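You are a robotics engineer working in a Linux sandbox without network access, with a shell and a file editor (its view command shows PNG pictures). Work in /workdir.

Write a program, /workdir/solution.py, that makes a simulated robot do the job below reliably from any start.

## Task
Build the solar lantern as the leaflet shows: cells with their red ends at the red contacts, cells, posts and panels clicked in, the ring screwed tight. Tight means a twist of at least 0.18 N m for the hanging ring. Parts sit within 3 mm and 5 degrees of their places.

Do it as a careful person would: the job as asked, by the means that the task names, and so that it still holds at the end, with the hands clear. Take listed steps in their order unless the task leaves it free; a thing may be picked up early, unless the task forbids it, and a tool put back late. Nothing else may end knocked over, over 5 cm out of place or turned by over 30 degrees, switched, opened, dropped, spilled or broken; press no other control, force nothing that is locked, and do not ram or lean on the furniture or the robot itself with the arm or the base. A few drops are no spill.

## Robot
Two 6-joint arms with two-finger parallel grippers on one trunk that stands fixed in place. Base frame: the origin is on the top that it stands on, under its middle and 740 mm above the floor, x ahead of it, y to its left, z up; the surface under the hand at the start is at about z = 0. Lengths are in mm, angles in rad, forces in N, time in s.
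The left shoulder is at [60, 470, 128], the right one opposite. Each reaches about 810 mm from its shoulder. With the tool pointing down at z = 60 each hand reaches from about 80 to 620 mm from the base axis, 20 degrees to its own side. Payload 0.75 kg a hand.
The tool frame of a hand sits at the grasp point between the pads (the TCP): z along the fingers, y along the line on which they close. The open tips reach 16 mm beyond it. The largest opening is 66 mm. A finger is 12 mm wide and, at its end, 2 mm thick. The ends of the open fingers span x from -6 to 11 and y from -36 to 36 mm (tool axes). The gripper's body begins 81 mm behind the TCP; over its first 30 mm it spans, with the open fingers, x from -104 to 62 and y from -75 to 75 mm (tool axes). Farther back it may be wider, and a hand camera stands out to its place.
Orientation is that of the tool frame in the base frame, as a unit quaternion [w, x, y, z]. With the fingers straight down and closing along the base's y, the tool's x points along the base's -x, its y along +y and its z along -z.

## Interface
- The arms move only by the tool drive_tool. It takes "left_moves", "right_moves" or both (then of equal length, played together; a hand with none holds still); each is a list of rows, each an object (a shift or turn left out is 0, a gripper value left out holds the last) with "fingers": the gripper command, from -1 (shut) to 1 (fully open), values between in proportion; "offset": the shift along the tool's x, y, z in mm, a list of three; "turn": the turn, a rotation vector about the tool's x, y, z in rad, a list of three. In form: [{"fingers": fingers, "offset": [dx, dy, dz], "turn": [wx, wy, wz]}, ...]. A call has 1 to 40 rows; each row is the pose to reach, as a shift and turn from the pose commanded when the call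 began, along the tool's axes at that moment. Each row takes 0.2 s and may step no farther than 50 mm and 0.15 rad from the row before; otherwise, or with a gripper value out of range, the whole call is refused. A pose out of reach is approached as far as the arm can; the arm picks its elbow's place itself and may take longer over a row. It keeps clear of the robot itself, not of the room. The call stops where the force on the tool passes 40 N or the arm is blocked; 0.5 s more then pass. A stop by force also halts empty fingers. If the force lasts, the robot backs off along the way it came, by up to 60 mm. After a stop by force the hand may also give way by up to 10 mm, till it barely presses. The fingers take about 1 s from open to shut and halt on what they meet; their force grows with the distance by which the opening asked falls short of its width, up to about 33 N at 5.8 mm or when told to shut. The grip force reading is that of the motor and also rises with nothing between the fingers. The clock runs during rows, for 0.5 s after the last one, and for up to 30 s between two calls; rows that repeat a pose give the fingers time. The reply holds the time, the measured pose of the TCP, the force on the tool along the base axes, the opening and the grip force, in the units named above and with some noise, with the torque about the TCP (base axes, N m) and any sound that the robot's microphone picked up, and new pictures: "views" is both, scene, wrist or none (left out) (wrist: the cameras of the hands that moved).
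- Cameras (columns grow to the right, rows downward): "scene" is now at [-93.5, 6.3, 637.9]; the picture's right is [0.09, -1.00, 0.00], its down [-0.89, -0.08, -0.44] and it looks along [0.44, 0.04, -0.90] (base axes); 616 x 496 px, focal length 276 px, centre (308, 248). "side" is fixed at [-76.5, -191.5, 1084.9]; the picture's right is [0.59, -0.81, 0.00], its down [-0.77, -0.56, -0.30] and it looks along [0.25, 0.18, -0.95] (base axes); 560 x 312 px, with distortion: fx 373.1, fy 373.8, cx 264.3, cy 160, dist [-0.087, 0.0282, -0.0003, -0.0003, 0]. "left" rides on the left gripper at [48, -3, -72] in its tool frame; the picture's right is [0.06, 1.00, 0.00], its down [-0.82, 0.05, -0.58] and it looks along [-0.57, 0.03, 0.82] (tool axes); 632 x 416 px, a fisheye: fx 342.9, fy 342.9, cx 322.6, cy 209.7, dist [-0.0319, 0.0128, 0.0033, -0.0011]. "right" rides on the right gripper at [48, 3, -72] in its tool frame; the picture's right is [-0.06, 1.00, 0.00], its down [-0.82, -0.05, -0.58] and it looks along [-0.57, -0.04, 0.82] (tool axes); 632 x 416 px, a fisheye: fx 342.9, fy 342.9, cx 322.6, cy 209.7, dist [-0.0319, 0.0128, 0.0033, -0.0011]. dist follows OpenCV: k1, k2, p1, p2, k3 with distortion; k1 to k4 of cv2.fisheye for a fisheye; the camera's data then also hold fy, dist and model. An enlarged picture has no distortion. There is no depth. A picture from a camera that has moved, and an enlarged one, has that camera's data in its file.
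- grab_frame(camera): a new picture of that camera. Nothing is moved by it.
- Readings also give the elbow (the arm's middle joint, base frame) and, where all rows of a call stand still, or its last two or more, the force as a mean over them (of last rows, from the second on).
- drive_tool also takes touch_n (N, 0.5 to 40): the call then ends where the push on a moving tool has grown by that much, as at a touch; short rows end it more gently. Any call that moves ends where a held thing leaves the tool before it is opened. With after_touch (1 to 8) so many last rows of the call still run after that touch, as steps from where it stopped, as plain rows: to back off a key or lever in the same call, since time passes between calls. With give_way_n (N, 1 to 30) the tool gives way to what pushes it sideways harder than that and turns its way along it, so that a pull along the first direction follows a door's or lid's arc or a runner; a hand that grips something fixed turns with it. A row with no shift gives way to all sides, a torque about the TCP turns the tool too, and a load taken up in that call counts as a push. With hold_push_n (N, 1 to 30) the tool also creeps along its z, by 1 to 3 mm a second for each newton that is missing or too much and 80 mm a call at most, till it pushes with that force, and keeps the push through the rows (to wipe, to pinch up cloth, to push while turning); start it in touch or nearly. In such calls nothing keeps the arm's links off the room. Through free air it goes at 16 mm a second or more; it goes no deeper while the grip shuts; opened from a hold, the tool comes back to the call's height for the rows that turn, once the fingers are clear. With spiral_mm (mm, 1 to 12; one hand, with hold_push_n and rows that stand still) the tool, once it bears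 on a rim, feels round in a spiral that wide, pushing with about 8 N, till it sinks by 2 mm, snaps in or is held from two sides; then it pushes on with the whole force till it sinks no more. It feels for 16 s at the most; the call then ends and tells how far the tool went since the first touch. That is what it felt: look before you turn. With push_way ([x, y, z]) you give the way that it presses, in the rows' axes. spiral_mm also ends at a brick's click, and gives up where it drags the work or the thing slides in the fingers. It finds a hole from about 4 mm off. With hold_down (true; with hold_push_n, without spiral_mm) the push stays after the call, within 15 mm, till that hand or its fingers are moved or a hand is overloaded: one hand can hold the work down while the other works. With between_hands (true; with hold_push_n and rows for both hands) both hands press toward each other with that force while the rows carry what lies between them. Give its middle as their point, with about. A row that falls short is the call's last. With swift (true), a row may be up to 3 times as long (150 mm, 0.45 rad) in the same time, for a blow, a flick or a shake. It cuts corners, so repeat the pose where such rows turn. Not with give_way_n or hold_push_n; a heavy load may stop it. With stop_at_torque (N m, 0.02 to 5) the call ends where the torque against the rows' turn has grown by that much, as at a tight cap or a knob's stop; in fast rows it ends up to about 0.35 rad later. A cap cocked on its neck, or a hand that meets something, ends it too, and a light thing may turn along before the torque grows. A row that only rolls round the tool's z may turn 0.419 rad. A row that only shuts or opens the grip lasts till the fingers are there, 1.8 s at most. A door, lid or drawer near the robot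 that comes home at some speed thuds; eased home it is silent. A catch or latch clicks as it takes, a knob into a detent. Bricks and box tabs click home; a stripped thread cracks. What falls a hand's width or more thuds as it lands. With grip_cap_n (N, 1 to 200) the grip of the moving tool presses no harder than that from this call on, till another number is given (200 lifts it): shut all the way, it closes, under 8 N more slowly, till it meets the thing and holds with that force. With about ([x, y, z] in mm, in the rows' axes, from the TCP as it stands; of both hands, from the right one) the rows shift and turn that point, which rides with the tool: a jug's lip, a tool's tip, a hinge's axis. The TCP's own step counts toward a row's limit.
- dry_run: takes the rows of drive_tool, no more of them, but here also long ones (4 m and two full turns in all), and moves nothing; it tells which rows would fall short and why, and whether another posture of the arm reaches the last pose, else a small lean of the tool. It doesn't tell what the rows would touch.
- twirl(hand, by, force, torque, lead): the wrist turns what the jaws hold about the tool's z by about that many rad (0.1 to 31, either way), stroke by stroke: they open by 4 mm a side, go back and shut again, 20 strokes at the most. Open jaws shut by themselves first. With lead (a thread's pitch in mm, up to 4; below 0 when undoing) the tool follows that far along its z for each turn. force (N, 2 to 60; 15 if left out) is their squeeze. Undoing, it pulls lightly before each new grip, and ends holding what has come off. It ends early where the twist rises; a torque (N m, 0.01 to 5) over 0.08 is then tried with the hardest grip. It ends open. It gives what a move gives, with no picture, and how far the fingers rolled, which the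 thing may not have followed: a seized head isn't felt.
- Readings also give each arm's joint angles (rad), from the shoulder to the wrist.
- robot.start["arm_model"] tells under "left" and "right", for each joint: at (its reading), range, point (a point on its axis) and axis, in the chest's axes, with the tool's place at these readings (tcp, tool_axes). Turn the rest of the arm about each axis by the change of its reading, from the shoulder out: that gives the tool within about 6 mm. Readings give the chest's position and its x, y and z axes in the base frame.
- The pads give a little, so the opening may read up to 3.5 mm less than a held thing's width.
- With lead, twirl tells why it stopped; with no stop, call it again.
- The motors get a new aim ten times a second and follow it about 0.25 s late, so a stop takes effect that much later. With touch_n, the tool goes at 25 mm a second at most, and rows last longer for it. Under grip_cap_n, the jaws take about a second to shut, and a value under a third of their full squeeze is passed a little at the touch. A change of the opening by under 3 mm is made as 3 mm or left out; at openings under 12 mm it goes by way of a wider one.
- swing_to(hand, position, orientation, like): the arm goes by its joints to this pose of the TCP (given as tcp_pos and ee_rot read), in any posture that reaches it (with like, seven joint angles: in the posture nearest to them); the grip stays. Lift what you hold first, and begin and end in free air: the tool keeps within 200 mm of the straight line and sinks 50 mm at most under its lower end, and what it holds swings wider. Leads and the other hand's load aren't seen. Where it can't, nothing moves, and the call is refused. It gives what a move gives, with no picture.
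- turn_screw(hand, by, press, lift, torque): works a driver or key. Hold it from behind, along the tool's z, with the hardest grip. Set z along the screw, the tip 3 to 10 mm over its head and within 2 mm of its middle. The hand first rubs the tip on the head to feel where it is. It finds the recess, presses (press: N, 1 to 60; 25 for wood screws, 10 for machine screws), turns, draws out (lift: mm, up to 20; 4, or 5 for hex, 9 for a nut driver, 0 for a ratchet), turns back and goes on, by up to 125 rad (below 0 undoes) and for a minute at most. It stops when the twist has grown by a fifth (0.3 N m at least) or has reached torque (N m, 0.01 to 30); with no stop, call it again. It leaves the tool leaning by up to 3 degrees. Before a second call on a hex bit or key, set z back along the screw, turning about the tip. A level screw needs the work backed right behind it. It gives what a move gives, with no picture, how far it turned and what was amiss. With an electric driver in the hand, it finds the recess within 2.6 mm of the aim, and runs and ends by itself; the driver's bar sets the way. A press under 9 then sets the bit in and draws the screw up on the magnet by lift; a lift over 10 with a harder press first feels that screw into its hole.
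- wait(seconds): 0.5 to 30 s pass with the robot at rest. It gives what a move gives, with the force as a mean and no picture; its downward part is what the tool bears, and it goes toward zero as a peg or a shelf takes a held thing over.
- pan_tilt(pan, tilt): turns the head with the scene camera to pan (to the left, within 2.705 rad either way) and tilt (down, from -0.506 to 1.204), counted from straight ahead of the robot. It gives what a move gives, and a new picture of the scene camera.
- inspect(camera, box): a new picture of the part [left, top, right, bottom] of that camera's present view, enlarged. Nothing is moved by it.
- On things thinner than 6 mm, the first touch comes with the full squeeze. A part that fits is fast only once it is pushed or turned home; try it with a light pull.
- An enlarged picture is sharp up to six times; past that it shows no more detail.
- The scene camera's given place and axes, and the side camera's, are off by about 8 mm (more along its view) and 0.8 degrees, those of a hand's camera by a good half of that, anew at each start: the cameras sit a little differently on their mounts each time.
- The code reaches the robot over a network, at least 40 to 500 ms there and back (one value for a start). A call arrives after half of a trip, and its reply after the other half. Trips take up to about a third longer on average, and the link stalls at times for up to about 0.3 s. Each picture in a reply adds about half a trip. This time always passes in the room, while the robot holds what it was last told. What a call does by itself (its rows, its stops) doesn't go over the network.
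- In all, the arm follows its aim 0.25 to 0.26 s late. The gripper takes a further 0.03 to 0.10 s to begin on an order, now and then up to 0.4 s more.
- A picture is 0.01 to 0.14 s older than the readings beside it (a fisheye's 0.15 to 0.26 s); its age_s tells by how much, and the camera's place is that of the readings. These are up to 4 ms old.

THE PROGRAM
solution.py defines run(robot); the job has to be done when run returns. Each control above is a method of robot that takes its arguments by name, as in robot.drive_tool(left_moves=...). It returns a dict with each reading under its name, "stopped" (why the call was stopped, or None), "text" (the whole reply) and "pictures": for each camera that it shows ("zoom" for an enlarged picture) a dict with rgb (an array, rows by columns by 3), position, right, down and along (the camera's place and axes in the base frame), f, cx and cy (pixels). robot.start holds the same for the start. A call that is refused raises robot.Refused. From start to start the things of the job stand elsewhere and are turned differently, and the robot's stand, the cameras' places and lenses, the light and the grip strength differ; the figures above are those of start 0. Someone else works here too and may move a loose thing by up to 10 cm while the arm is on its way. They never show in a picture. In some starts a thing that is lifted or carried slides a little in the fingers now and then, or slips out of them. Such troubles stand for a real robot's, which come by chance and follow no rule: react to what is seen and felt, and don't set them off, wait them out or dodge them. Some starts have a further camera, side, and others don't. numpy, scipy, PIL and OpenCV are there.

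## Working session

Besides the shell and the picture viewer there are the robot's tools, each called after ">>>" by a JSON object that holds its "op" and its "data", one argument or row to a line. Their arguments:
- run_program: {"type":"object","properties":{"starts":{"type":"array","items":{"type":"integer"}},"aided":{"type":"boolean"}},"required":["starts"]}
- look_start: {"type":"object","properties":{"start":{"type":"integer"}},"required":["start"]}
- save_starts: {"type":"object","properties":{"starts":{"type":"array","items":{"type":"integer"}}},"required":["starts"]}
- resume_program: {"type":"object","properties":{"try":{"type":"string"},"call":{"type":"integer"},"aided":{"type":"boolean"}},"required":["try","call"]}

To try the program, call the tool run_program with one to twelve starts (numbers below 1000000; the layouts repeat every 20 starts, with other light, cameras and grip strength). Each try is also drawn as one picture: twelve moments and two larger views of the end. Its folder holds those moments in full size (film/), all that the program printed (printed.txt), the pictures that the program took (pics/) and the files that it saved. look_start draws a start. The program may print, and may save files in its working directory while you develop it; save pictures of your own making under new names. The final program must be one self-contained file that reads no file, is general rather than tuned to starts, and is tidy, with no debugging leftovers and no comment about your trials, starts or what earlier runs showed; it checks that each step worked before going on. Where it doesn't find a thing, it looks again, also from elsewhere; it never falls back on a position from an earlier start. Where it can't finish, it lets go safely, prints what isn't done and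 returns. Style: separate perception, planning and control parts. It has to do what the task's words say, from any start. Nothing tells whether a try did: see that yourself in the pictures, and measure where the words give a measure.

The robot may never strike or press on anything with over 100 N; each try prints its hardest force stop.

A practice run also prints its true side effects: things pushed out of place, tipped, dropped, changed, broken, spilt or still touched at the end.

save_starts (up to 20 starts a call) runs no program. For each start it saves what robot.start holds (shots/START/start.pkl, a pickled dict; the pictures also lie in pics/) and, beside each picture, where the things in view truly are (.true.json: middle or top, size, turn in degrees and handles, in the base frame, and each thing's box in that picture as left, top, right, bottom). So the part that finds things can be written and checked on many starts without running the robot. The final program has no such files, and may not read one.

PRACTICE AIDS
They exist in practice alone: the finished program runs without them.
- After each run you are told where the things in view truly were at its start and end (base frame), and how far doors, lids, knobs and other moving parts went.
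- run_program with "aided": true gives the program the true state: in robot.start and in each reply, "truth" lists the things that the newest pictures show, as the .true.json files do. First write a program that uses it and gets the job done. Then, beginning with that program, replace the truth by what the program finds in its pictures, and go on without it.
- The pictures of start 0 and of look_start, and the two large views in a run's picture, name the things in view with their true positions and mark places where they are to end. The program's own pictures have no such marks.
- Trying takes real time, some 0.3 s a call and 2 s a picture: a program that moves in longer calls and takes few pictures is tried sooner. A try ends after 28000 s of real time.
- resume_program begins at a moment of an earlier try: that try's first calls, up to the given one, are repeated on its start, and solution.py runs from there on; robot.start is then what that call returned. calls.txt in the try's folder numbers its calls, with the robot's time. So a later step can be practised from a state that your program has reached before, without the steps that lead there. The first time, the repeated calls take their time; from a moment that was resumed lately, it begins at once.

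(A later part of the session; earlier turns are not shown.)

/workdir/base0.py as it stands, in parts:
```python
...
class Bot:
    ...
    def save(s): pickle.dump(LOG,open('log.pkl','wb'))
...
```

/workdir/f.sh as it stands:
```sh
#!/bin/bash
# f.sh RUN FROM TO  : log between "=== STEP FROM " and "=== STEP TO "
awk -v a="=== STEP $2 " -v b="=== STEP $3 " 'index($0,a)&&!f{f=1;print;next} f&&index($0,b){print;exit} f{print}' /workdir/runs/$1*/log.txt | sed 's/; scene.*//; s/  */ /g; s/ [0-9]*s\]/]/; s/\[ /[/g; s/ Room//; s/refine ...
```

```bash
cd /workdir; cat src/c_track.py
```

```text
# ---------------------------------------------------------------- perception: fitting shapes to pictures

OPPONENT = np.array([[1 / 3, 1 / 3, 1 / 3], [1.3, -1.3, 0], [-0.65, -0.65, 1.3]]).T
SLIDE = 26


def tone(rgb):
    """Log brightness and two log colour ratios."""
    return np.log(np.maximum(rgb, 0) + 25.0) @ OPPONENT


class View:
    """A picture and the frame of the camera that took it."""

    def __init__(self, picture, camera):
        self.camera = camera
        self.rgb = np.asarray(picture["rgb"], np.float32)
        self.height, self.width = self.rgb.shape[:2]
        self.f = float(picture["f"])
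        self.centre = np.array([picture["cx"], picture["cy"]]) - 0.5
        self.dist = np.array(picture["dist"]) if picture.get("model") == "fisheye" else None
        self.smooth = cv2.GaussianBlur(self.rgb, (0, 0), 0.7)
        self.halved, self.gradients = None, {}

    def coarser(self, level):
        """The same view at 1 / 2 ** level of its size."""
        if level == 0:
            return self
        if self.halved is None:
            half = self.halved = copy.copy(self)
            half.smooth = cv2.pyrDown(self.smooth)
            half.height, half.width = half.smooth.shape[:2]
            half.f, half.centre, half.gradients = self.f / 2, self.centre / 2, {}
        return self.halved.coarser(level - 1)

    def slopes(self, scale):
        """The gradients of the three tones in the picture shrunk by scale, with a blank border."""
        if scale not in self.gradients:
            small = cv2.resize(self.smooth, None, fx=1 / scale, fy=1 / scale, interpolation=cv2.INTER_AREA)
            tones = cv2.GaussianBlur(tone(small).astype(np.float32), (0, 0), 0.8)
            slopes = np.dstack([cv2.Sobel(tones, cv2.CV_32F, *order) / 3 for order in ((1, 0), (0, 1))])
            self.gradients[scale] = np.pad(slopes, ((SLIDE, SLIDE + 2), (SLIDE, SLIDE + 2), (0, 0)))
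        return self.gradients[scale]

    def project(self, points):
        return self.project_local(self.camera.pose.inv()(np.atleast_2d(points)))

    def project_local(self, points):
        if self.dist is None:
            return points[:, :2] / np.maximum(points[:, 2:], 1.0) * self.f + self.centre
        off_axis = np.hypot(points[:, 0], points[:, 1]) + 1e-9
        angle = np.arctan2(off_axis, points[:, 2])
        bent = angle * np.polyval(np.r_[self.dist[::-1], 1], np.minimum(angle, 1.4) ** 2)
        return points[:, :2] * (bent / off_axis * self.f)[:, None] + self.centre

    def rays(self, pixels):
        xy = (np.atleast_2d(pixels) - self.centre) / self.f
        if self.dist is None:
            return unit(np.c_[xy, np.ones(len(xy))]) @ self.camera.pose.R.T
        bent = np.hypot(xy[:, 0], xy[:, 1]) + 1e-9
        angle = bent
        for _ in range(6):
            angle = bent / np.polyval(np.r_[self.dist[::-1], 1], angle ** 2)
        return np.c_[xy * (np.sin(angle) / bent)[:, None], np.cos(angle)] @ self.camera.pose.R.T

    def on_level(self, pixels, z):
        """Where the rays through these pixels meet the level z."""
        rays, eye = self.rays(pixels), self.camera.pose.p
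        return eye + rays * ((z - eye[2]) / rays[:, 2:])

    def scale(self, body):
        """Pixels to the millimetre, at a body."""
        return self.f / np.linalg.norm(body.centre - self.camera.pose.p)

    def inside(self, pixels, margin=0):
        return ((pixels >= margin) & (pixels < [self.width - 1 - margin, self.height - 1 - margin])).all(-1)

    def colours(self, pixels):
        grid = np.asarray(pixels, np.float32).reshape(len(pixels), -1, 2)
        return cv2.remap(self.smooth, grid, None, cv2.INTER_LINEAR, borderMode=cv2.BORDER_REPLICATE)


def cast(bodies, eye, rays):
    """What each ray meets first: its distance, expected tone, the tone's spread and the body."""
    on_table = -rays[:, 2:] * (600 + eye[2]) > eye[2]
    paint = np.where(on_table, PAINTS["table"], PAINTS["room"]).astype(float)
    depth, upward, met = np.full(len(rays), np.inf), np.ones(len(rays)), np.full(len(rays), -1)
    for index, body in enumerate(bodies):
        pose = body.pose
        reach, normal, solid = body.shape.cast(pose.inv()(eye), rays @ pose.R)
        first = reach < depth
        if first.any():
            depth[first], met[first] = reach[first], index
            upward[first] = normal[first] @ pose.R[2]
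            paint[first] = np.array([PAINTS[s.paint] for s in body.shape.solids])[solid[first]]
    shade = 0.66 + 0.34 * np.maximum(upward, -0.3)
    return depth, tone(paint[:, :3] * shade[:, None]), paint[:, 3], met


class Outline:
    """Points on the edges of one body that a view should show, with the contrast expected there."""

    def __init__(self, view, body, others, spacing=5.0):
        self.view, self.body = view, body
        shape, pose, eye = body.shape, body.pose, view.camera.pose.p
        facing = shape.normals @ pose.inv()(eye) > shape.offsets
        one, two = facing[shape.edges[:, 2]], facing[shape.edges[:, 3]]
        edges = shape.edges[np.where(shape.edges[:, 4], one != two, one | two)]
        corners = view.project(pose(shape.vertices))
        lengths = np.minimum(np.linalg.norm(corners[edges[:, 0]] - corners[edges[:, 1]], axis=1), 900)
        ends = np.cumsum(np.r_[0, lengths])
        marks = np.arange(spacing / 2, ends[-1], spacing)
        index = np.searchsorted(ends, marks, side="right") - 1
        self.ends, self.share = edges[index, :2], ((marks - ends[index]) / lengths[index])[:, None]
        start, finish = shape.vertices[self.ends[:, 0]], shape.vertices[self.ends[:, 1]]
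        self.points = start + (finish - start) * self.share
        self.pixels = view.project(pose(self.points))
        along = unit(view.project(pose(self.points + 0.1 * unit(finish - start))) - self.pixels)
        self.normals = along[:, ::-1] * [1, -1]
        world = pose(self.points)
        self.keep(view.inside(self.pixels, 4) & (view.camera.pose.inv()(world)[:, 2] > 10) & (world[:, 2] > shape.rack))

        bodies = [body] + [b for b in others if b is not body]
        sight = pose(self.points) - eye
        self.depth = np.linalg.norm(sight, axis=1)
        self.keep(cast(bodies, eye, unit(sight))[0] > self.depth - 0.7)
        sides = [cast(bodies, eye, view.rays(self.pixels + self.normals * step)) for step in (-1.2, 1.2)]
        self.tones = np.stack([side[1] for side in sides], 1)
        self.spread = np.stack([side[2] for side in sides], 1)
        self.contrast = self.tones[:, 1] - self.tones[:, 0]
        clear = np.linalg.norm(self.contrast, axis=1) > 0.09
        clear |= (self.spread.max(1) > 1.5) & (sides[0][3] != sides[1][3])
        for depth, _, _, met in sides:
            clear &= (met == 0) | (depth > self.depth - 4)
        self.keep(clear)

    def __len__(self):
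        return len(self.points)

    def keep(self, mask):
        for name, value in list(vars(self).items()):
            if isinstance(value, np.ndarray):
                setattr(self, name, value[mask])

    def search(self, reach):
        """Find the likeliest edges of the picture across each point, up to reach pixels away."""
        steps = np.arange(-reach - 3, reach + 4)
        line = self.pixels[:, None] + self.normals[:, None] * steps[:, None]
        along = (self.normals[:, ::-1] * [1, -1])[:, None]
        profile = sum(self.view.colours(line + along * shift) for shift in (-1.5, 0, 1.5)) / 3
        steep = np.linalg.norm((profile[:, 2:] - profile[:, :-2]) @ OPPONENT, axis=2)
        left, middle, right = steep[:, 1:-3], steep[:, 2:-2], steep[:, 3:-1]
        offsets = steps[3:-3] + 0.5 * (right - left) / np.maximum(2 * middle - left - right, 1e-3)
        tones = tone(profile)
        before, after = tones[:, 1:-5], tones[:, 5:-1]
        change = after - before
        size = np.linalg.norm(change, axis=2)
        wanted = np.linalg.norm(self.contrast, axis=1)[:, None]
        agree = (change * unit(self.contrast)[:, None]).sum(2) / (size + 1e-9)
        unsure = (self.spread.max(1) > 1.5)[:, None] & (wanted < 0.45)
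        agree = np.where(unsure, np.maximum(np.abs(agree), 0.7), agree)
        worth = np.clip((agree - 0.3) / 0.55, 0, 1) * np.clip(size / (0.05 + 0.25 * wanted), 0, 1) ** 2
        for side, seen in enumerate((before, after)):
            miss = (seen - self.tones[:, side, None]) / (self.spread[:, side, None, None] * [0.55, 0.65, 0.6])
            worth = worth / (1 + (miss ** 2).sum(2) ** 2 / 4)
        worth *= (middle > left) & (middle >= right) & (middle > 2.5) & self.view.inside(line[:, 3:-3], 2)
        best = np.argsort(-worth, axis=1)[:, :4]
        self.worth = np.take_along_axis(worth, best, 1)
        self.offsets = np.take_along_axis(offsets, best, 1)

    def match(self, sigma):
        """How far each point lies from its edge, and how much that counts."""
        moved = ((self.view.project(self.body.pose(self.points)) - self.pixels) * self.normals).sum(1)
        miss = self.offsets - moved[:, None]
        weight = self.worth * np.exp(-0.5 * (miss / sigma) ** 2)
        total = weight.sum(1)
        return (weight * miss).sum(1) / (total + 1e-12), total / (total + 0.15)

    def jacobian(self, nodes, normals=None):
        """Pixels across the edge for each twist of each free frame."""
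        normals = self.normals if normals is None else normals
        world = self.body.pose(self.points)
        here = self.view.project(world)
        slope = np.stack([((self.view.project(world + 0.05 * axis) - here) * normals).sum(1) / 0.05
                          for axis in np.eye(3)], 1)
        carriers, holders = self.body.chain(), self.view.camera.chain()
        J = np.zeros((len(world), 6 * len(nodes)))
        for i, node in enumerate(nodes):
            sign = (node in carriers) - (node in holders)
            if sign:
                pose = node.pose
                J[:, 6 * i:6 * i + 6] = sign * np.c_[slope @ pose.R, np.cross(world - pose.p, slope) @ pose.R]
        return J

    def noise(self):
        """Pixel error of one point, widened since neighbours err together."""
        return 2.5 * np.hypot(0.4, 0.1 * self.view.f / self.depth)

    def trust(self):
        """Bold edges count more than faint creases."""
        return np.clip(np.linalg.norm(self.contrast, axis=1) / 0.5, 0.3, 1.3)

    def borne_out(self):
        """Which of the points lie on a fitting edge."""
        return self.match(np.hypot(1.0, 0.3 * self.view.f / self.depth)[:, None])[1] > 0.5

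    def support(self):
        return float(np.average(self.borne_out(), weights=self.trust())) if len(self) else 0.0


def spread(xy=0.0, z=0.0, lean=0.0, yaw=0.0):
    """Standard deviations (mm, degrees) of a frame along and about its own axes."""
    return np.r_[np.ones(2) * xy, z, np.radians(np.r_[np.ones(2) * lean, yaw])] + 1e-5


class Fit:
    """Moves free frames so that the shapes' edges fall on the pictures' edges."""

    def __init__(self, free, others):
        self.nodes = list(free)
        self.others = others
        self.priors = [node.local for node in self.nodes]
        self.stiffness = 1 / np.concatenate([free[node] for node in self.nodes]) ** 2
        self.outlines = []
        self.covariance = np.diag(1 / self.stiffness)

    def state(self):
        return [node.local for node in self.nodes]

    def restore(self, state):
        for node, local in zip(self.nodes, state):
            node.local = local

    def drift(self):
        return np.concatenate([prior.twist_to(node.local) for prior, node in zip(self.priors, self.nodes)])

    def step(self, rows):
        H, g = np.diag(self.stiffness), -self.stiffness * self.drift()
        for J, miss, weight in rows:
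            H += J.T @ (J * weight[:, None])
            g += J.T @ (miss * weight)
        self.covariance = np.linalg.inv(H)
        for node, twist in zip(self.nodes, (self.covariance @ g).reshape(-1, 6)):
            node.local = node.local.nudged(twist)

    def trace(self, sights, spacing):
        outlines = [Outline(view, body, self.others, spacing) for view, bodies in sights for body in bodies]
        return [outline for outline in outlines if len(outline)]

    def refine(self, sights, play=1.0, finest=True):
        """sights pairs each view with the bodies to fit in it; play is how far off they may be, in mm."""
        passes = [play / 2 ** i for i in range(8) if i == 0 or play / 2 ** i > 0.45]
        for error in passes[:None if finest else 3]:
            self.outlines, reaches = [], []
            for view, bodies in sights:
                for body in bodies:
                    pixels = error * view.scale(body)
                    level = int(np.clip(np.ceil(np.log2(pixels / 6)), 0, 3))
                    for outline in self.trace([(view.coarser(level), [body])], 3.0 if level else 4.5):
                        reaches.append(int(np.clip(1.5 * pixels / 2 ** level + 1, 3, 14)))
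                        outline.search(reaches[-1])
                        self.outlines.append(outline)
            jacobians = [outline.jacobian(self.nodes) for outline in self.outlines]
            for share in np.linspace(1, 0, 7):
                rows = []
                for outline, J, reach in zip(self.outlines, jacobians, reaches):
                    sigma = 0.9 * (reach / 1.8) ** share
                    miss, weight = outline.match(sigma)
                    rows.append((J, miss, weight * outline.trust() / (outline.noise() ** 2 + sigma ** 2)))
                self.step(rows)
        return self

    def support(self, bodies=None, view=None):
        """Share and number of the traced points that the pictures bear out; of some bodies or one view, if those are named."""
        chosen = [o for o in self.outlines if (bodies is None or o.body in bodies) and (view is None or o.view.camera is view.camera)]
        found = sum(o.support() * len(o) for o in chosen)
        return found / max(1, sum(map(len, chosen))), found

    def merit(self, view):
        """A view's support, marked down if it rests on few points. Edges count alike, whichever way they run."""
        outlines = [o for o in self.outlines if o.view.camera is view.camera]
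        traced = sum((o.normals.T * o.trust()) @ o.normals for o in outlines) + 2 * np.eye(2)
        found = sum((o.normals.T * o.trust() * o.borne_out()) @ o.normals for o in outlines) + np.zeros((2, 2))
        count = self.support(view=view)[1]
        return np.trace(np.linalg.solve(traced, found)) / 2 * count / (count + 40)

    def strain(self):
        """The farthest drift of a free frame, in standard deviations."""
        return np.abs(self.drift() * np.sqrt(self.stiffness)).max()

    def shifts(self, view, bodies, reach, count):
        """Slide the bodies' outline over the picture: its best shifts and their scores."""
        scale = max(1.0, reach / SLIDE)
        outlines = self.trace([(view, bodies)], 2.5 * scale + 2)
        if sum(map(len, outlines)) < 8:
            return outlines, []
        r = int(reach / scale + 1e-6)
        slopes = view.slopes(scale)[SLIDE - r:, SLIDE - r:]
        score = np.zeros((2 * r + 1, 2 * r + 1), np.float32)
        for o in outlines:
            wanted = np.linalg.norm(o.contrast, axis=1)
            filters = (o.normals[:, :, None] * unit(o.contrast)[:, None]).reshape(-1, 6).astype(np.float32)
            for (u, v), mix, size in zip(np.round((o.pixels + 0.5) / scale - 0.5).astype(int), filters, wanted):
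                window = slopes[v:v + 2 * r + 1, u:u + 2 * r + 1]
                score += np.clip(window @ mix / (0.04 + 0.35 * size), -0.2, 1) * min(1.0, 0.3 + size)
        score /= sum(map(len, outlines)) + 10
        rows, columns = np.nonzero(score == cv2.dilate(score, np.ones((5, 5), np.uint8)))
        best = np.argsort(-score[rows, columns])[:count]
        return outlines, [(score[rows[i], columns[i]], (np.array([columns[i], rows[i]]) - r) * scale) for i in best]

    def follow(self, outlines, shift):
        """Move the free frames so that the outlines shift by so many pixels."""
        count = sum(map(len, outlines))
        for _ in range(3):
            rows = []
            for o in outlines:
                miss = o.pixels + shift - o.view.project(o.body.pose(o.points))
                for axis in range(2):
                    J = o.jacobian(self.nodes, np.tile(np.eye(2)[axis], (len(o), 1)))
                    rows.append((J, miss[:, axis], np.full(len(o), 1.0 / count)))
            self.step(rows)

    def acquire(self, view, bodies, reach, variants=(), tries=3, play=5.0):
        """Search widely. Each variant is a frame and a twist to try on it first."""
        start, found = self.state(), []
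        for node, twist in [(self.nodes[0], np.zeros(6))] + list(variants):
            self.restore(start)
            node.local = node.local.nudged(twist)
            outlines, peaks = self.shifts(view, bodies, reach, 2)
            found += [(score, shift, outlines, self.state()) for score, shift in peaks]
        best, priors = (-1, start), self.priors
        for _, shift, outlines, state in sorted(found, key=lambda entry: -entry[0])[:tries]:
            self.restore(state)
            self.priors = state
            self.follow(outlines, shift)
            self.priors = priors
            self.refine([(view, bodies)], play, finest=False)
            share, count = self.support()
            merit = share * np.sqrt(count) * np.exp(-0.01 * (self.stiffness * self.drift() ** 2).sum())
            if merit > best[0]:
                best = merit, self.state()
        self.restore(best[1])
        return self.refine([(view, bodies)])


def edge_evidence(view, points, sign):
    """For each point of a line that leads out of a thing, how likely it lies on an edge that no bolder edge comes before.

    With a sign, only edges count at which the picture gets brighter (1) or darker (-1)."""
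    pixels = view.project(points)
    along = unit(np.gradient(pixels, axis=0))
    aside = along[:, None, ::-1] * [1, -1] * np.array([-1.0, 0, 1])[:, None]
    before, after = (tone(view.colours((pixels + along * step)[:, None] + aside).mean(1)) for step in (-1.5, 1.5))
    boldness = np.linalg.norm(after - before, axis=1) * view.inside(pixels, 3)
    size = sign * (after - before)[:, 0] * view.inside(pixels, 3) if sign else boldness
    peaks = np.flatnonzero((size == maximum_filter1d(size, 13)) & (size > 0.012))
    passed = np.maximum.accumulate(boldness)[np.maximum(peaks - 15, 0)]
    worth = 5 * size[peaks] / (size[peaks] + 0.03) / (1 + (passed / 0.2) ** 4)
    return (worth - 0.5 * ((np.arange(len(size))[:, None] - peaks) / 4) ** 2).max(1, initial=0)


def match_ends(view, pane, frame):
    """Seen edge-on, a pane shows little but its ends and a bright bevel.

    Shifts and swings the frame that carries it, within the pane's plane, till these lie on edges of the picture."""
    half, blunt = np.sign(pane.pose.inv()(view.camera.pose.p)[0]) * (pane.shape.vertices[:, 0].max() - np.array([0, 0.75]))
    marks = frame.pose.inv()(pane.pose([[half, 0, 3], [half, 0, 80], [blunt, 0, 83], [-blunt, 0, 83]]))
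    # Places in the plane are complex numbers: the frame's z, and its x.
    places, eye = marks @ [1j, 0, 1], frame.pose.inv()(view.camera.pose.p) @ [1j, 0, 1]
    onward = np.sign(np.angle((places[3] - eye) / (places[1] - eye)))
    grid = np.arange(-12, 12, 0.25), np.arange(-8, 16, 0.5), np.arange(-0.3, 0.3, 0.004)
    x, z, swing = np.meshgrid(*grid, indexing="ij", sparse=True)
    score = -1.2 * sum(np.log1p(value ** 2 / 2) for value in (x / 3, z / 1, swing / 0.012))
    for mark, place, sign, outward in zip(marks, places, (0, -1, 1, 0), onward * np.array([-1, -1, -1, 1])):
        angles = np.arange(-0.25, 0.25, 0.0007)
        line = eye + (place - eye) * np.exp(1j * outward * angles)
        evidence = edge_evidence(view, frame.pose(np.c_[line.imag, np.full(len(line), mark[1]), line.real]), sign)
        moved = place * np.exp(1j * swing) + z + 1j * x
        score = score + np.interp(outward * np.angle((moved - eye) / (place - eye)), angles, evidence, 0, 0)
    x, z, swing = (values[i] for values, i in zip(grid, np.unravel_index(score.argmax(), score.shape)))
    frame.local = frame.local.nudged([x, 0, z, 0, swing, 0])
```

```bash
cd /workdir; for s in 88 91 94 87; do echo == $s; cat runs/045_start$s/printed.txt | head -12; W=220 ./f.sh 045_start$s 4 5 'confirm\|travel\|slide\|withdraw' | sed -n '/DROP/,$p' | head -36; done
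```

```text
== 88
Step 1: the cell slipped out of the fingers.
Step 5: the mirror cone slipped out of the fingers.
Step 5: the mirror cone is not where it was seen.
Step 5: the mirror cone is not where it was seen.
Step 5: the mirror cone is not where it was seen.
Step 5: the mirror cone is not where it was seen.
Step 5: the mirror cone is not where it was seen.
Step 5: the mirror cone is not where it was seen.
Step 5: the mirror cone is not where it was seen.
Step 5: the mirror cone is not where it was seen.
Step 5: the mirror cone is not where it was seen.
done 4 unheard 0
[350] DROP mirror cone row 12 (233.1,-206.5,84.9 y-54.8 l7.3)
[351] ! insert the mirror cone slipped out of the fingers
[351] ! install the mirror cone slipped out of the fingers
[351] === STEP 4r1 call 351
[351] > recover
[353] > find_lantern
[354] track deck [132] 0.83/451 | 0.83/451 | 0.83/451 => -0.1 0.5 -0.2 |0.1 0.1 -0.0
[354] > survey
[358] found 1 of 1 [133, 134, 135, 136] mirror cone(237.4,-248.8,8.5 y-0.8 l11.4)
[359] LANDED [([228.0, -244.0, 28.0], -35.0, 13, [14.0, 42.0])] seen ['(237.4,-248.8,8.5 y-0.8 l11.4)']
[359] === STEP 4 call 359 real 708 setbacks 1
[359] > install mirror cone (0.0,0.0,107.0 y0.0 l0.0)
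[359] > fetch mirror cone (0.0,0.0,107.0 y0.0 l0.0)
[359] > examine mirror cone
[361] > locate right mirror cone 10
[364] track mirror cone [137, 138] 0.09/20 0.60/44 | 0.64/158 0.54/42 | 0.63/158 0.54/42 | 0.09/21 0.57/42 WIDE => -6.7 7.6 12.8 |2.6 3.4 -1.2
[364] < locate 16.28 
[364] > take mirror cone Grasp
[364] > grasp mirror cone Grasp
[366] > locate right mirror cone
[369] track mirror cone [139, 140] 0.47/138 0.48/30 | 0.47/139 0.47/29 | 0.47/139 0.45/28 | 0.46/137 0.49/31 => -0.3 0.0 -0.0 |-0.0 -0.0 -0.0
[369] ! locate the mirror cone is not where it was seen
[369] ! grasp the mirror cone is not where it was seen
[369] ! take the mirror cone is not where it was seen
[369] ! fetch the mirror cone is not where it was seen
[369] ! install the mirror cone is not where it was seen
[369] === STEP 4r2 call 369
[369] > recover
[370] > find_lantern
[371] track deck [141] 0.83/452 | 0.84/453 | 0.83/452 => -0.1 0.1 -0.2 |0.0 0.1 0.0
[371] > survey
[375] found 1 of 1 [142, 143, 144, 145] mirror cone(237.4,-248.8,8.5 y-0.8 l11.4)
[375] === STEP 4 call 375 real 736 setbacks 2
[375] > install mirror cone (0.0,0.0,107.0 y0.0 l0.0)
[375] > fetch mirror cone (0.0,0.0,107.0 y0.0 l0.0)
[375] > examine mirror cone
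== 91
Step 1: the cell slipped out of the fingers.
Step 2: the cell slipped out of the fingers.
Step 5: the mirror cone slipped out of the fingers.
Step 5: the mirror cone is not where it was seen.
Step 5: the mirror cone is not where it was seen.
Step 5: the mirror cone is not where it was seen.
Step 5: the mirror cone is not where it was seen.
Step 5: the mirror cone is not where it was seen.
Step 5: the mirror cone is not where it was seen.
Step 5: the mirror cone is not where it was seen.
Step 5: the mirror cone is not where it was seen.
Step 5: the mirror cone is not where it was seen.
[341] DROP mirror cone row 19 (227.9,-140.2,113.5 y-14.5 l7.5)
[342] ! insert the mirror cone slipped out of the fingers
[342] ! install the mirror cone slipped out of the fingers
[342] === STEP 4r1 call 342
[342] > recover
[344] > find_lantern
[345] track deck [130] 0.88/561 | 0.87/561 | 0.87/560 => 0.0 -0.2 -0.2 |-0.0 -0.4 -0.2
[345] > survey
[349] found 1 of 1 [131, 132, 133, 134] mirror cone(236.3,-177.5,8.5 y-0.5 l0.7)
[350] LANDED [([229.0, -174.0, 26.0], 6.0, 3, [18.0, 34.0])] seen ['(236.3,-177.5,8.5 y-0.5 l0.7)']
[350] === STEP 4 call 350 real 664 setbacks 1
[350] > install mirror cone (0.0,0.0,107.0 y0.0 l0.0)
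[350] > fetch mirror cone (0.0,0.0,107.0 y0.0 l0.0)
[350] > examine mirror cone
[352] > locate right mirror cone 10
[355] track mirror cone [135, 136] 0.29/65 0.60/63 | 0.52/126 0.60/66 | 0.51/125 0.59/65 | 0.29/65 0.06/6 WIDE => -6.4 2.7 10.3 |1.2 2.2 -0.0
[355] ! locate the mirror cone is not where it was seen
[355] ! examine the mirror cone is not where it was seen
[355] ! fetch the mirror cone is not where it was seen
[355] ! install the mirror cone is not where it was seen
[355] === STEP 4r2 call 355
[355] > recover
[356] > find_lantern
[357] track deck [137] 0.87/564 | 0.87/564 | 0.87/564 => 0.2 -0.0 -0.2 |-0.0 -0.3 -0.1
[357] > survey
[361] found 1 of 1 [138, 139, 140, 141] mirror cone(230.3,-174.7,18.8 y-0.5 l2.3)
[361] === STEP 4 call 361 real 684 setbacks 2
[361] > install mirror cone (0.0,0.0,107.0 y0.0 l0.0)
[361] > fetch mirror cone (0.0,0.0,107.0 y0.0 l0.0)
[361] > examine mirror cone
[363] > locate right mirror cone 10
[366] track mirror cone [142, 143] 0.51/122 0.60/66 | 0.48/115 0.60/66 | 0.48/114 0.61/67 | 0.51/122 0.60/66 => -0.2 0.3 0.2 |0.2 0.1 -0.0
[366] ! locate the mirror cone is not where it was seen
[366] ! examine the mirror cone is not where it was seen
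[366] ! fetch the mirror cone is not where it was seen
[366] ! install the mirror cone is not where it was seen
== 94
Step 1: the cell slipped out of the fingers.
Step 4: the LED column sticks.
Step 5: the mirror cone slipped out of the fingers.
Step 5: the mirror cone is not where it was seen.
Step 5: the mirror cone is not where it was seen.
Step 5: the mirror cone is not where it was seen.
Step 5: the mirror cone is not where it was seen.
Step 5: the mirror cone is not where it was seen.
Step 5: the mirror cone is not where it was seen.
Step 5: the mirror cone is not where it was seen.
Step 5: the mirror cone is not where it was seen.
Step 5: the mirror cone is not where it was seen.
[346] DROP mirror cone row 15 (235.4,-177.5,96.8 y-37.3 l8.0)
[347] ! insert the mirror cone slipped out of the fingers
[347] ! install the mirror cone slipped out of the fingers
[347] === STEP 4r1 call 347
[347] > recover
[349] > find_lantern
[350] track deck [130] 0.94/468 => -0.5 -0.4 0.1 |-0.0 -0.0 -0.2
[350] > survey
[354] found 1 of 1 [131, 132, 133, 134] mirror cone(241.7,-214.6,18.8 y-0.5 l2.3)
[355] LANDED [([230.0, -207.0, 38.0], -18.0, 0, [31.0, 45.0])] seen ['(241.7,-214.6,18.8 y-0.5 l2.3)']
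[355] === STEP 4 call 355 real 683 setbacks 1
[355] > install mirror cone (0.0,0.0,107.0 y0.0 l0.0)
[355] > fetch mirror cone (0.0,0.0,107.0 y0.0 l0.0)
[355] > examine mirror cone
[357] > locate right mirror cone 10
[360] track mirror cone [135, 136] 0.01/2 0.57/47 | 0.55/134 0.56/47 | 0.55/135 0.54/45 | 0.27/63 0.04/3 WIDE => -7.0 4.4 13.0 |0.8 2.2 0.1
[360] ! locate the mirror cone is not where it was seen
[360] ! examine the mirror cone is not where it was seen
[360] ! fetch the mirror cone is not where it was seen
[360] ! install the mirror cone is not where it was seen
[360] === STEP 4r2 call 360
[360] > recover
[361] > find_lantern
[362] track deck [137] 0.94/469 => -0.0 -0.1 0.1 |-0.0 -0.0 0.0
[362] > survey
[366] found 1 of 1 [138, 139, 140, 141] mirror cone(241.7,-214.6,18.8 y-0.5 l2.3)
[366] === STEP 4 call 366 real 701 setbacks 2
[366] > install mirror cone (0.0,0.0,107.0 y0.0 l0.0)
[366] > fetch mirror cone (0.0,0.0,107.0 y0.0 l0.0)
[366] > examine mirror cone
[368] > locate right mirror cone 10
[371] track mirror cone [142, 143] 0.02/4 0.57/47 | 0.55/135 0.56/47 | 0.54/134 0.54/45 | 0.27/64 0.05/4 WIDE => -7.0 4.3 12.4 |0.7 2.1 -0.0
[371] ! locate the mirror cone is not where it was seen
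[371] ! examine the mirror cone is not where it was seen
[371] ! fetch the mirror cone is not where it was seen
[371] ! install the mirror cone is not where it was seen
== 87
Step 2: the cell slipped out of the fingers.
Step 5: the mirror cone slipped out of the fingers.
Step 5: there is no way to take the mirror cone to its seat.
Step 5: there is no way to take the mirror cone to its seat.
Step 5: there is no way to take the mirror cone to its seat.
Step 5: there is no way to take the mirror cone to its seat.
Step 5: there is no way to take the mirror cone to its seat.
Step 5: there is no way to take the mirror cone to its seat.
Step 5: there is no way to take the mirror cone to its seat.
Step 5: there is no way to take the mirror cone to its seat.
Step 5: there is no way to take the mirror cone to its seat.
done 4 unheard 0
[333] DROP mirror cone row 14 (217.7,-105.6,130.2 y132.7 l6.0)
[334] ! insert the mirror cone slipped out of the fingers
[334] ! install the mirror cone slipped out of the fingers
[334] === STEP 4r1 call 334
[334] > recover
[336] > find_lantern
[337] track deck [126] 0.96/528 => -0.8 1.2 -0.0 |-0.0 0.1 0.0
[337] > survey
[341] found 1 of 1 [127, 128, 129, 130] mirror cone(238.2,-90.5,7.6 y-0.5 l2.3)
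[342] LANDED [([249.0, -94.0, 7.0], 111.0, 180, [0.0, 14.0])] seen ['(238.2,-90.5,7.6 y-0.5 l2.3)']
[342] === STEP 4 call 342 real 635 setbacks 1
[342] > install mirror cone (0.0,0.0,107.0 y0.0 l0.0)
[342] > fetch mirror cone (0.0,0.0,107.0 y0.0 l0.0)
[342] > examine mirror cone
[344] > locate right mirror cone 10
[347] track mirror cone [131, 132] 0.49/116 0.89/81 | 0.80/181 0.88/79 | 0.78/178 0.88/79 | 0.48/114 0.29/27 WIDE => 8.5 -2.1 -12.0 |-0.1 -2.5 -0.1
[347] < locate 14.86 
[347] > drag mirror cone
[347] > touch
[351] < touch right 
[353] < relax F[-1.1 -0.5 -1.3] w0.0
[354] ! fetch there is no way to take the mirror cone to its seat
[354] ! install there is no way to take the mirror cone to its seat
[354] === STEP 4r2 call 354
[354] > recover
[355] > find_lantern
[356] track deck [133] 0.95/516 => -0.1 0.1 -0.0 |-0.0 0.1 0.1
[356] > survey
[360] found 1 of 1 [134, 135, 136, 137] mirror cone(242.0,-87.5,7.5 y-0.5 l2.2)
[360] === STEP 4 call 360 real 662 setbacks 2
[360] > install mirror cone (0.0,0.0,107.0 y0.0 l0.0)
[360] > fetch mirror cone (0.0,0.0,107.0 y0.0 l0.0)
[360] > examine mirror cone
[362] > locate right mirror cone 10
[365] track mirror cone [138, 139] 0.48/114 0.88/79 | 0.80/181 0.86/78 | 0.81/183 0.89/80 | 0.48/113 0.34/31 WIDE => 8.1 -1.6 -11.4 |-0.4 -2.3 -0.1
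[365] < locate 14.11 
```

```bash
cd /workdir; python3 - <<'E'
from PIL import Image
import numpy as np
L=[('88',137),('88',139),('88',138),('91',142),('91',143),('94',135),('87',131),('87',132),('85',None)]
ims=[]
for s,n in L[:-1]:
    ims.append(Image.open(f'runs/045_start{s}/o/{n:04d}.jpg').resize((380,380)))
W=Image.new('RGB',(1520,760))
for k,i in enumerate(ims): W.paste(i,(380*(k%4),380*(k//4)))
W.save('v/a.png')
E
```

```text
(no output)
```

View /workdir/v/a.png

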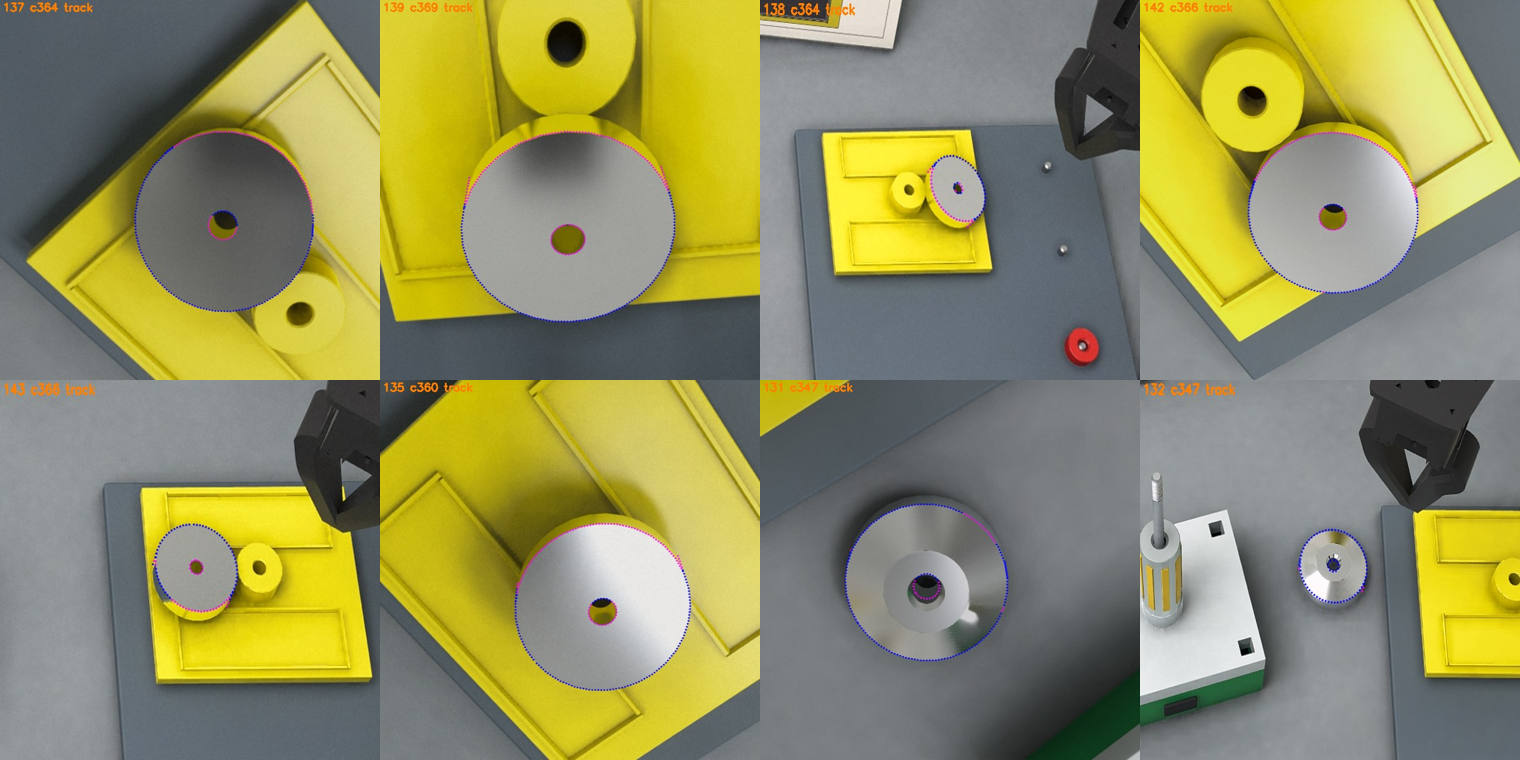

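```bash
cd /workdir; sed -n 95,223p src/a_geom.py
```

```text
def gap(a, b):
    """Distance in mm and angle in degrees between two poses."""
    twist = a.twist_to(b)
    return np.linalg.norm(twist[:3]), np.degrees(np.linalg.norm(twist[3:]))


class Solid:
    """A convex solid lofted between two outlines with equally many corners.

    The edges of smooth sides and of soft rims show only against what lies behind them."""

    def __init__(self, lower, upper, paint, smooth=False, rims=(True, True), seen=True):
        n = len(lower)
        self.vertices = np.vstack([lower, upper]).astype(float)
        self.paint = paint
        lower, upper = self.vertices[:n], self.vertices[n:]
        nxt = np.roll(np.arange(n), -1)
        caps = [np.cross(ring - ring[0], ring[nxt] - ring[0]).sum(0) for ring in (lower, upper)]
        normals = unit(np.vstack([np.cross(upper[nxt] - lower, upper - lower[nxt])] + caps))
        anchors = np.vstack([lower, lower[:1], upper[:1]])
        outward = ((anchors - self.vertices.mean(0)) * normals).sum(1) > 0
        self.normals = np.where(outward[:, None], normals, -normals)
        self.offsets = (self.vertices @ self.normals.T).max(0)
        edges = []
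        for i in range(n if seen else 0):
            edges.append((i, i + n, i, (i - 1) % n, smooth))
            if rims[0]:
                edges.append((i, nxt[i], i, n, rims[0] == "soft"))
            if rims[1]:
                edges.append((i + n, nxt[i] + n, i, n + 1, rims[1] == "soft"))
        self.edges = np.array(edges, int).reshape(-1, 5)

    def skin(self):
        """Points along all edges, 3 mm apart at most."""
        lower, upper = np.split(self.vertices, 2)
        starts = np.vstack([lower, lower, upper])
        ends = np.vstack([upper, np.roll(lower, 1, 0), np.roll(upper, 1, 0)])
        return np.vstack([np.linspace(a, b, int(np.linalg.norm(b - a) / 3) + 2) for a, b in zip(starts, ends)])


def oblong(xs, ys, z):
    (x0, x1), (y0, y1) = sorted(xs), sorted(ys)
    return np.array([[x0, y0, z], [x1, y0, z], [x1, y1, z], [x0, y1, z]], float)


def circle(radius, z, corners=32):
    a = np.arange(corners) * 2 * np.pi / corners
    return np.c_[radius * np.cos(a), radius * np.sin(a), np.full(corners, float(z))]


def block(xs, ys, zs, paint, at=Pose(), **options):
    return Solid(at(oblong(xs, ys, zs[0])), at(oblong(xs, ys, zs[1])), paint, **options)


def drum(radius, zs, paint, top_radius=None, at=Pose(), corners=32, **options):
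    upper = circle(radius if top_radius is None else top_radius, zs[1], corners)
    return Solid(at(circle(radius, zs[0], corners)), at(upper), paint, smooth=True, **options)


def both(half):
    return -half, half


class Shape:
    """The solids of one rigid thing, packed into arrays. Up to the level of rack, a rack hides it as it waits."""

    def __init__(self, solids, rack=-np.inf):
        self.solids, self.rack = solids, rack
        first_vertex = np.cumsum([0] + [len(s.vertices) for s in solids])
        self.first_face = np.cumsum([0] + [len(s.normals) for s in solids])[:-1]
        self.vertices = np.vstack([s.vertices for s in solids])
        self.normals = np.vstack([s.normals for s in solids])
        self.offsets = np.concatenate([s.offsets for s in solids])
        self.edges = np.vstack([s.edges + [v, v, f, f, 0]
                                for s, v, f in zip(solids, first_vertex, self.first_face)])
        self.centre = (self.vertices.min(0) + self.vertices.max(0)) / 2
        self.radius = np.linalg.norm(self.vertices - self.centre, axis=1).max()
        dots = np.vstack([s.skin() for s in solids])
        self.skin = dots[np.unique(np.round(dots / 2.5), axis=0, return_index=True)[1]]

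    def cast(self, origin, rays):
        """Distance, surface normal and solid of the first hit of each ray."""
        count = len(rays)
        depth, normal, which = np.full(count, np.inf), np.zeros((count, 3)), np.zeros(count, int)
        to_centre = self.centre - origin
        near = np.flatnonzero(np.linalg.norm(np.cross(rays, to_centre), axis=1) < self.radius)
        if len(near):
            slope = (self.normals @ rays[near].T).astype(np.float32)
            slope[np.abs(slope) < 1e-9] = 1e-9
            reach = (self.offsets - self.normals @ origin).astype(np.float32)[:, None] / slope
            entering = np.where(slope < 0, reach, -np.inf)
            enter = np.maximum.reduceat(entering, self.first_face)
            leave = np.minimum.reduceat(np.where(slope > 0, reach, np.inf), self.first_face)
            enter = np.where((enter < leave) & (enter > 0), enter, np.inf)
            depth[near], which[near] = enter.min(0), enter.argmin(0)
            normal[near] = self.normals[(entering == enter.min(0)).argmax(0)]
        return depth, normal, which

    def clearance(self, points):
        """A lower bound of each point's distance from the shape; negative inside."""
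        beyond = self.normals @ points.T - self.offsets[:, None]
        return np.maximum.reduceat(beyond, self.first_face).min(0)


class Body:
    """A frame in a tree of frames, with or without a shape."""

    def __init__(self, shape=None, local=None, parent=None):
        self.shape, self.parent = shape, parent
        self.local = local or Pose()

    @property
    def pose(self):
        return self.local if self.parent is None else self.parent.pose @ self.local

    @property
    def centre(self):
        return self.pose(self.shape.centre)

    def place(self, pose):
        self.local = pose if self.parent is None else self.parent.pose.inv() @ pose

    def attach(self, parent):
        pose = self.pose
        self.parent = parent
        self.place(pose)

    def chain(self):
        return [self] + (self.parent.chain() if self.parent else [])
```

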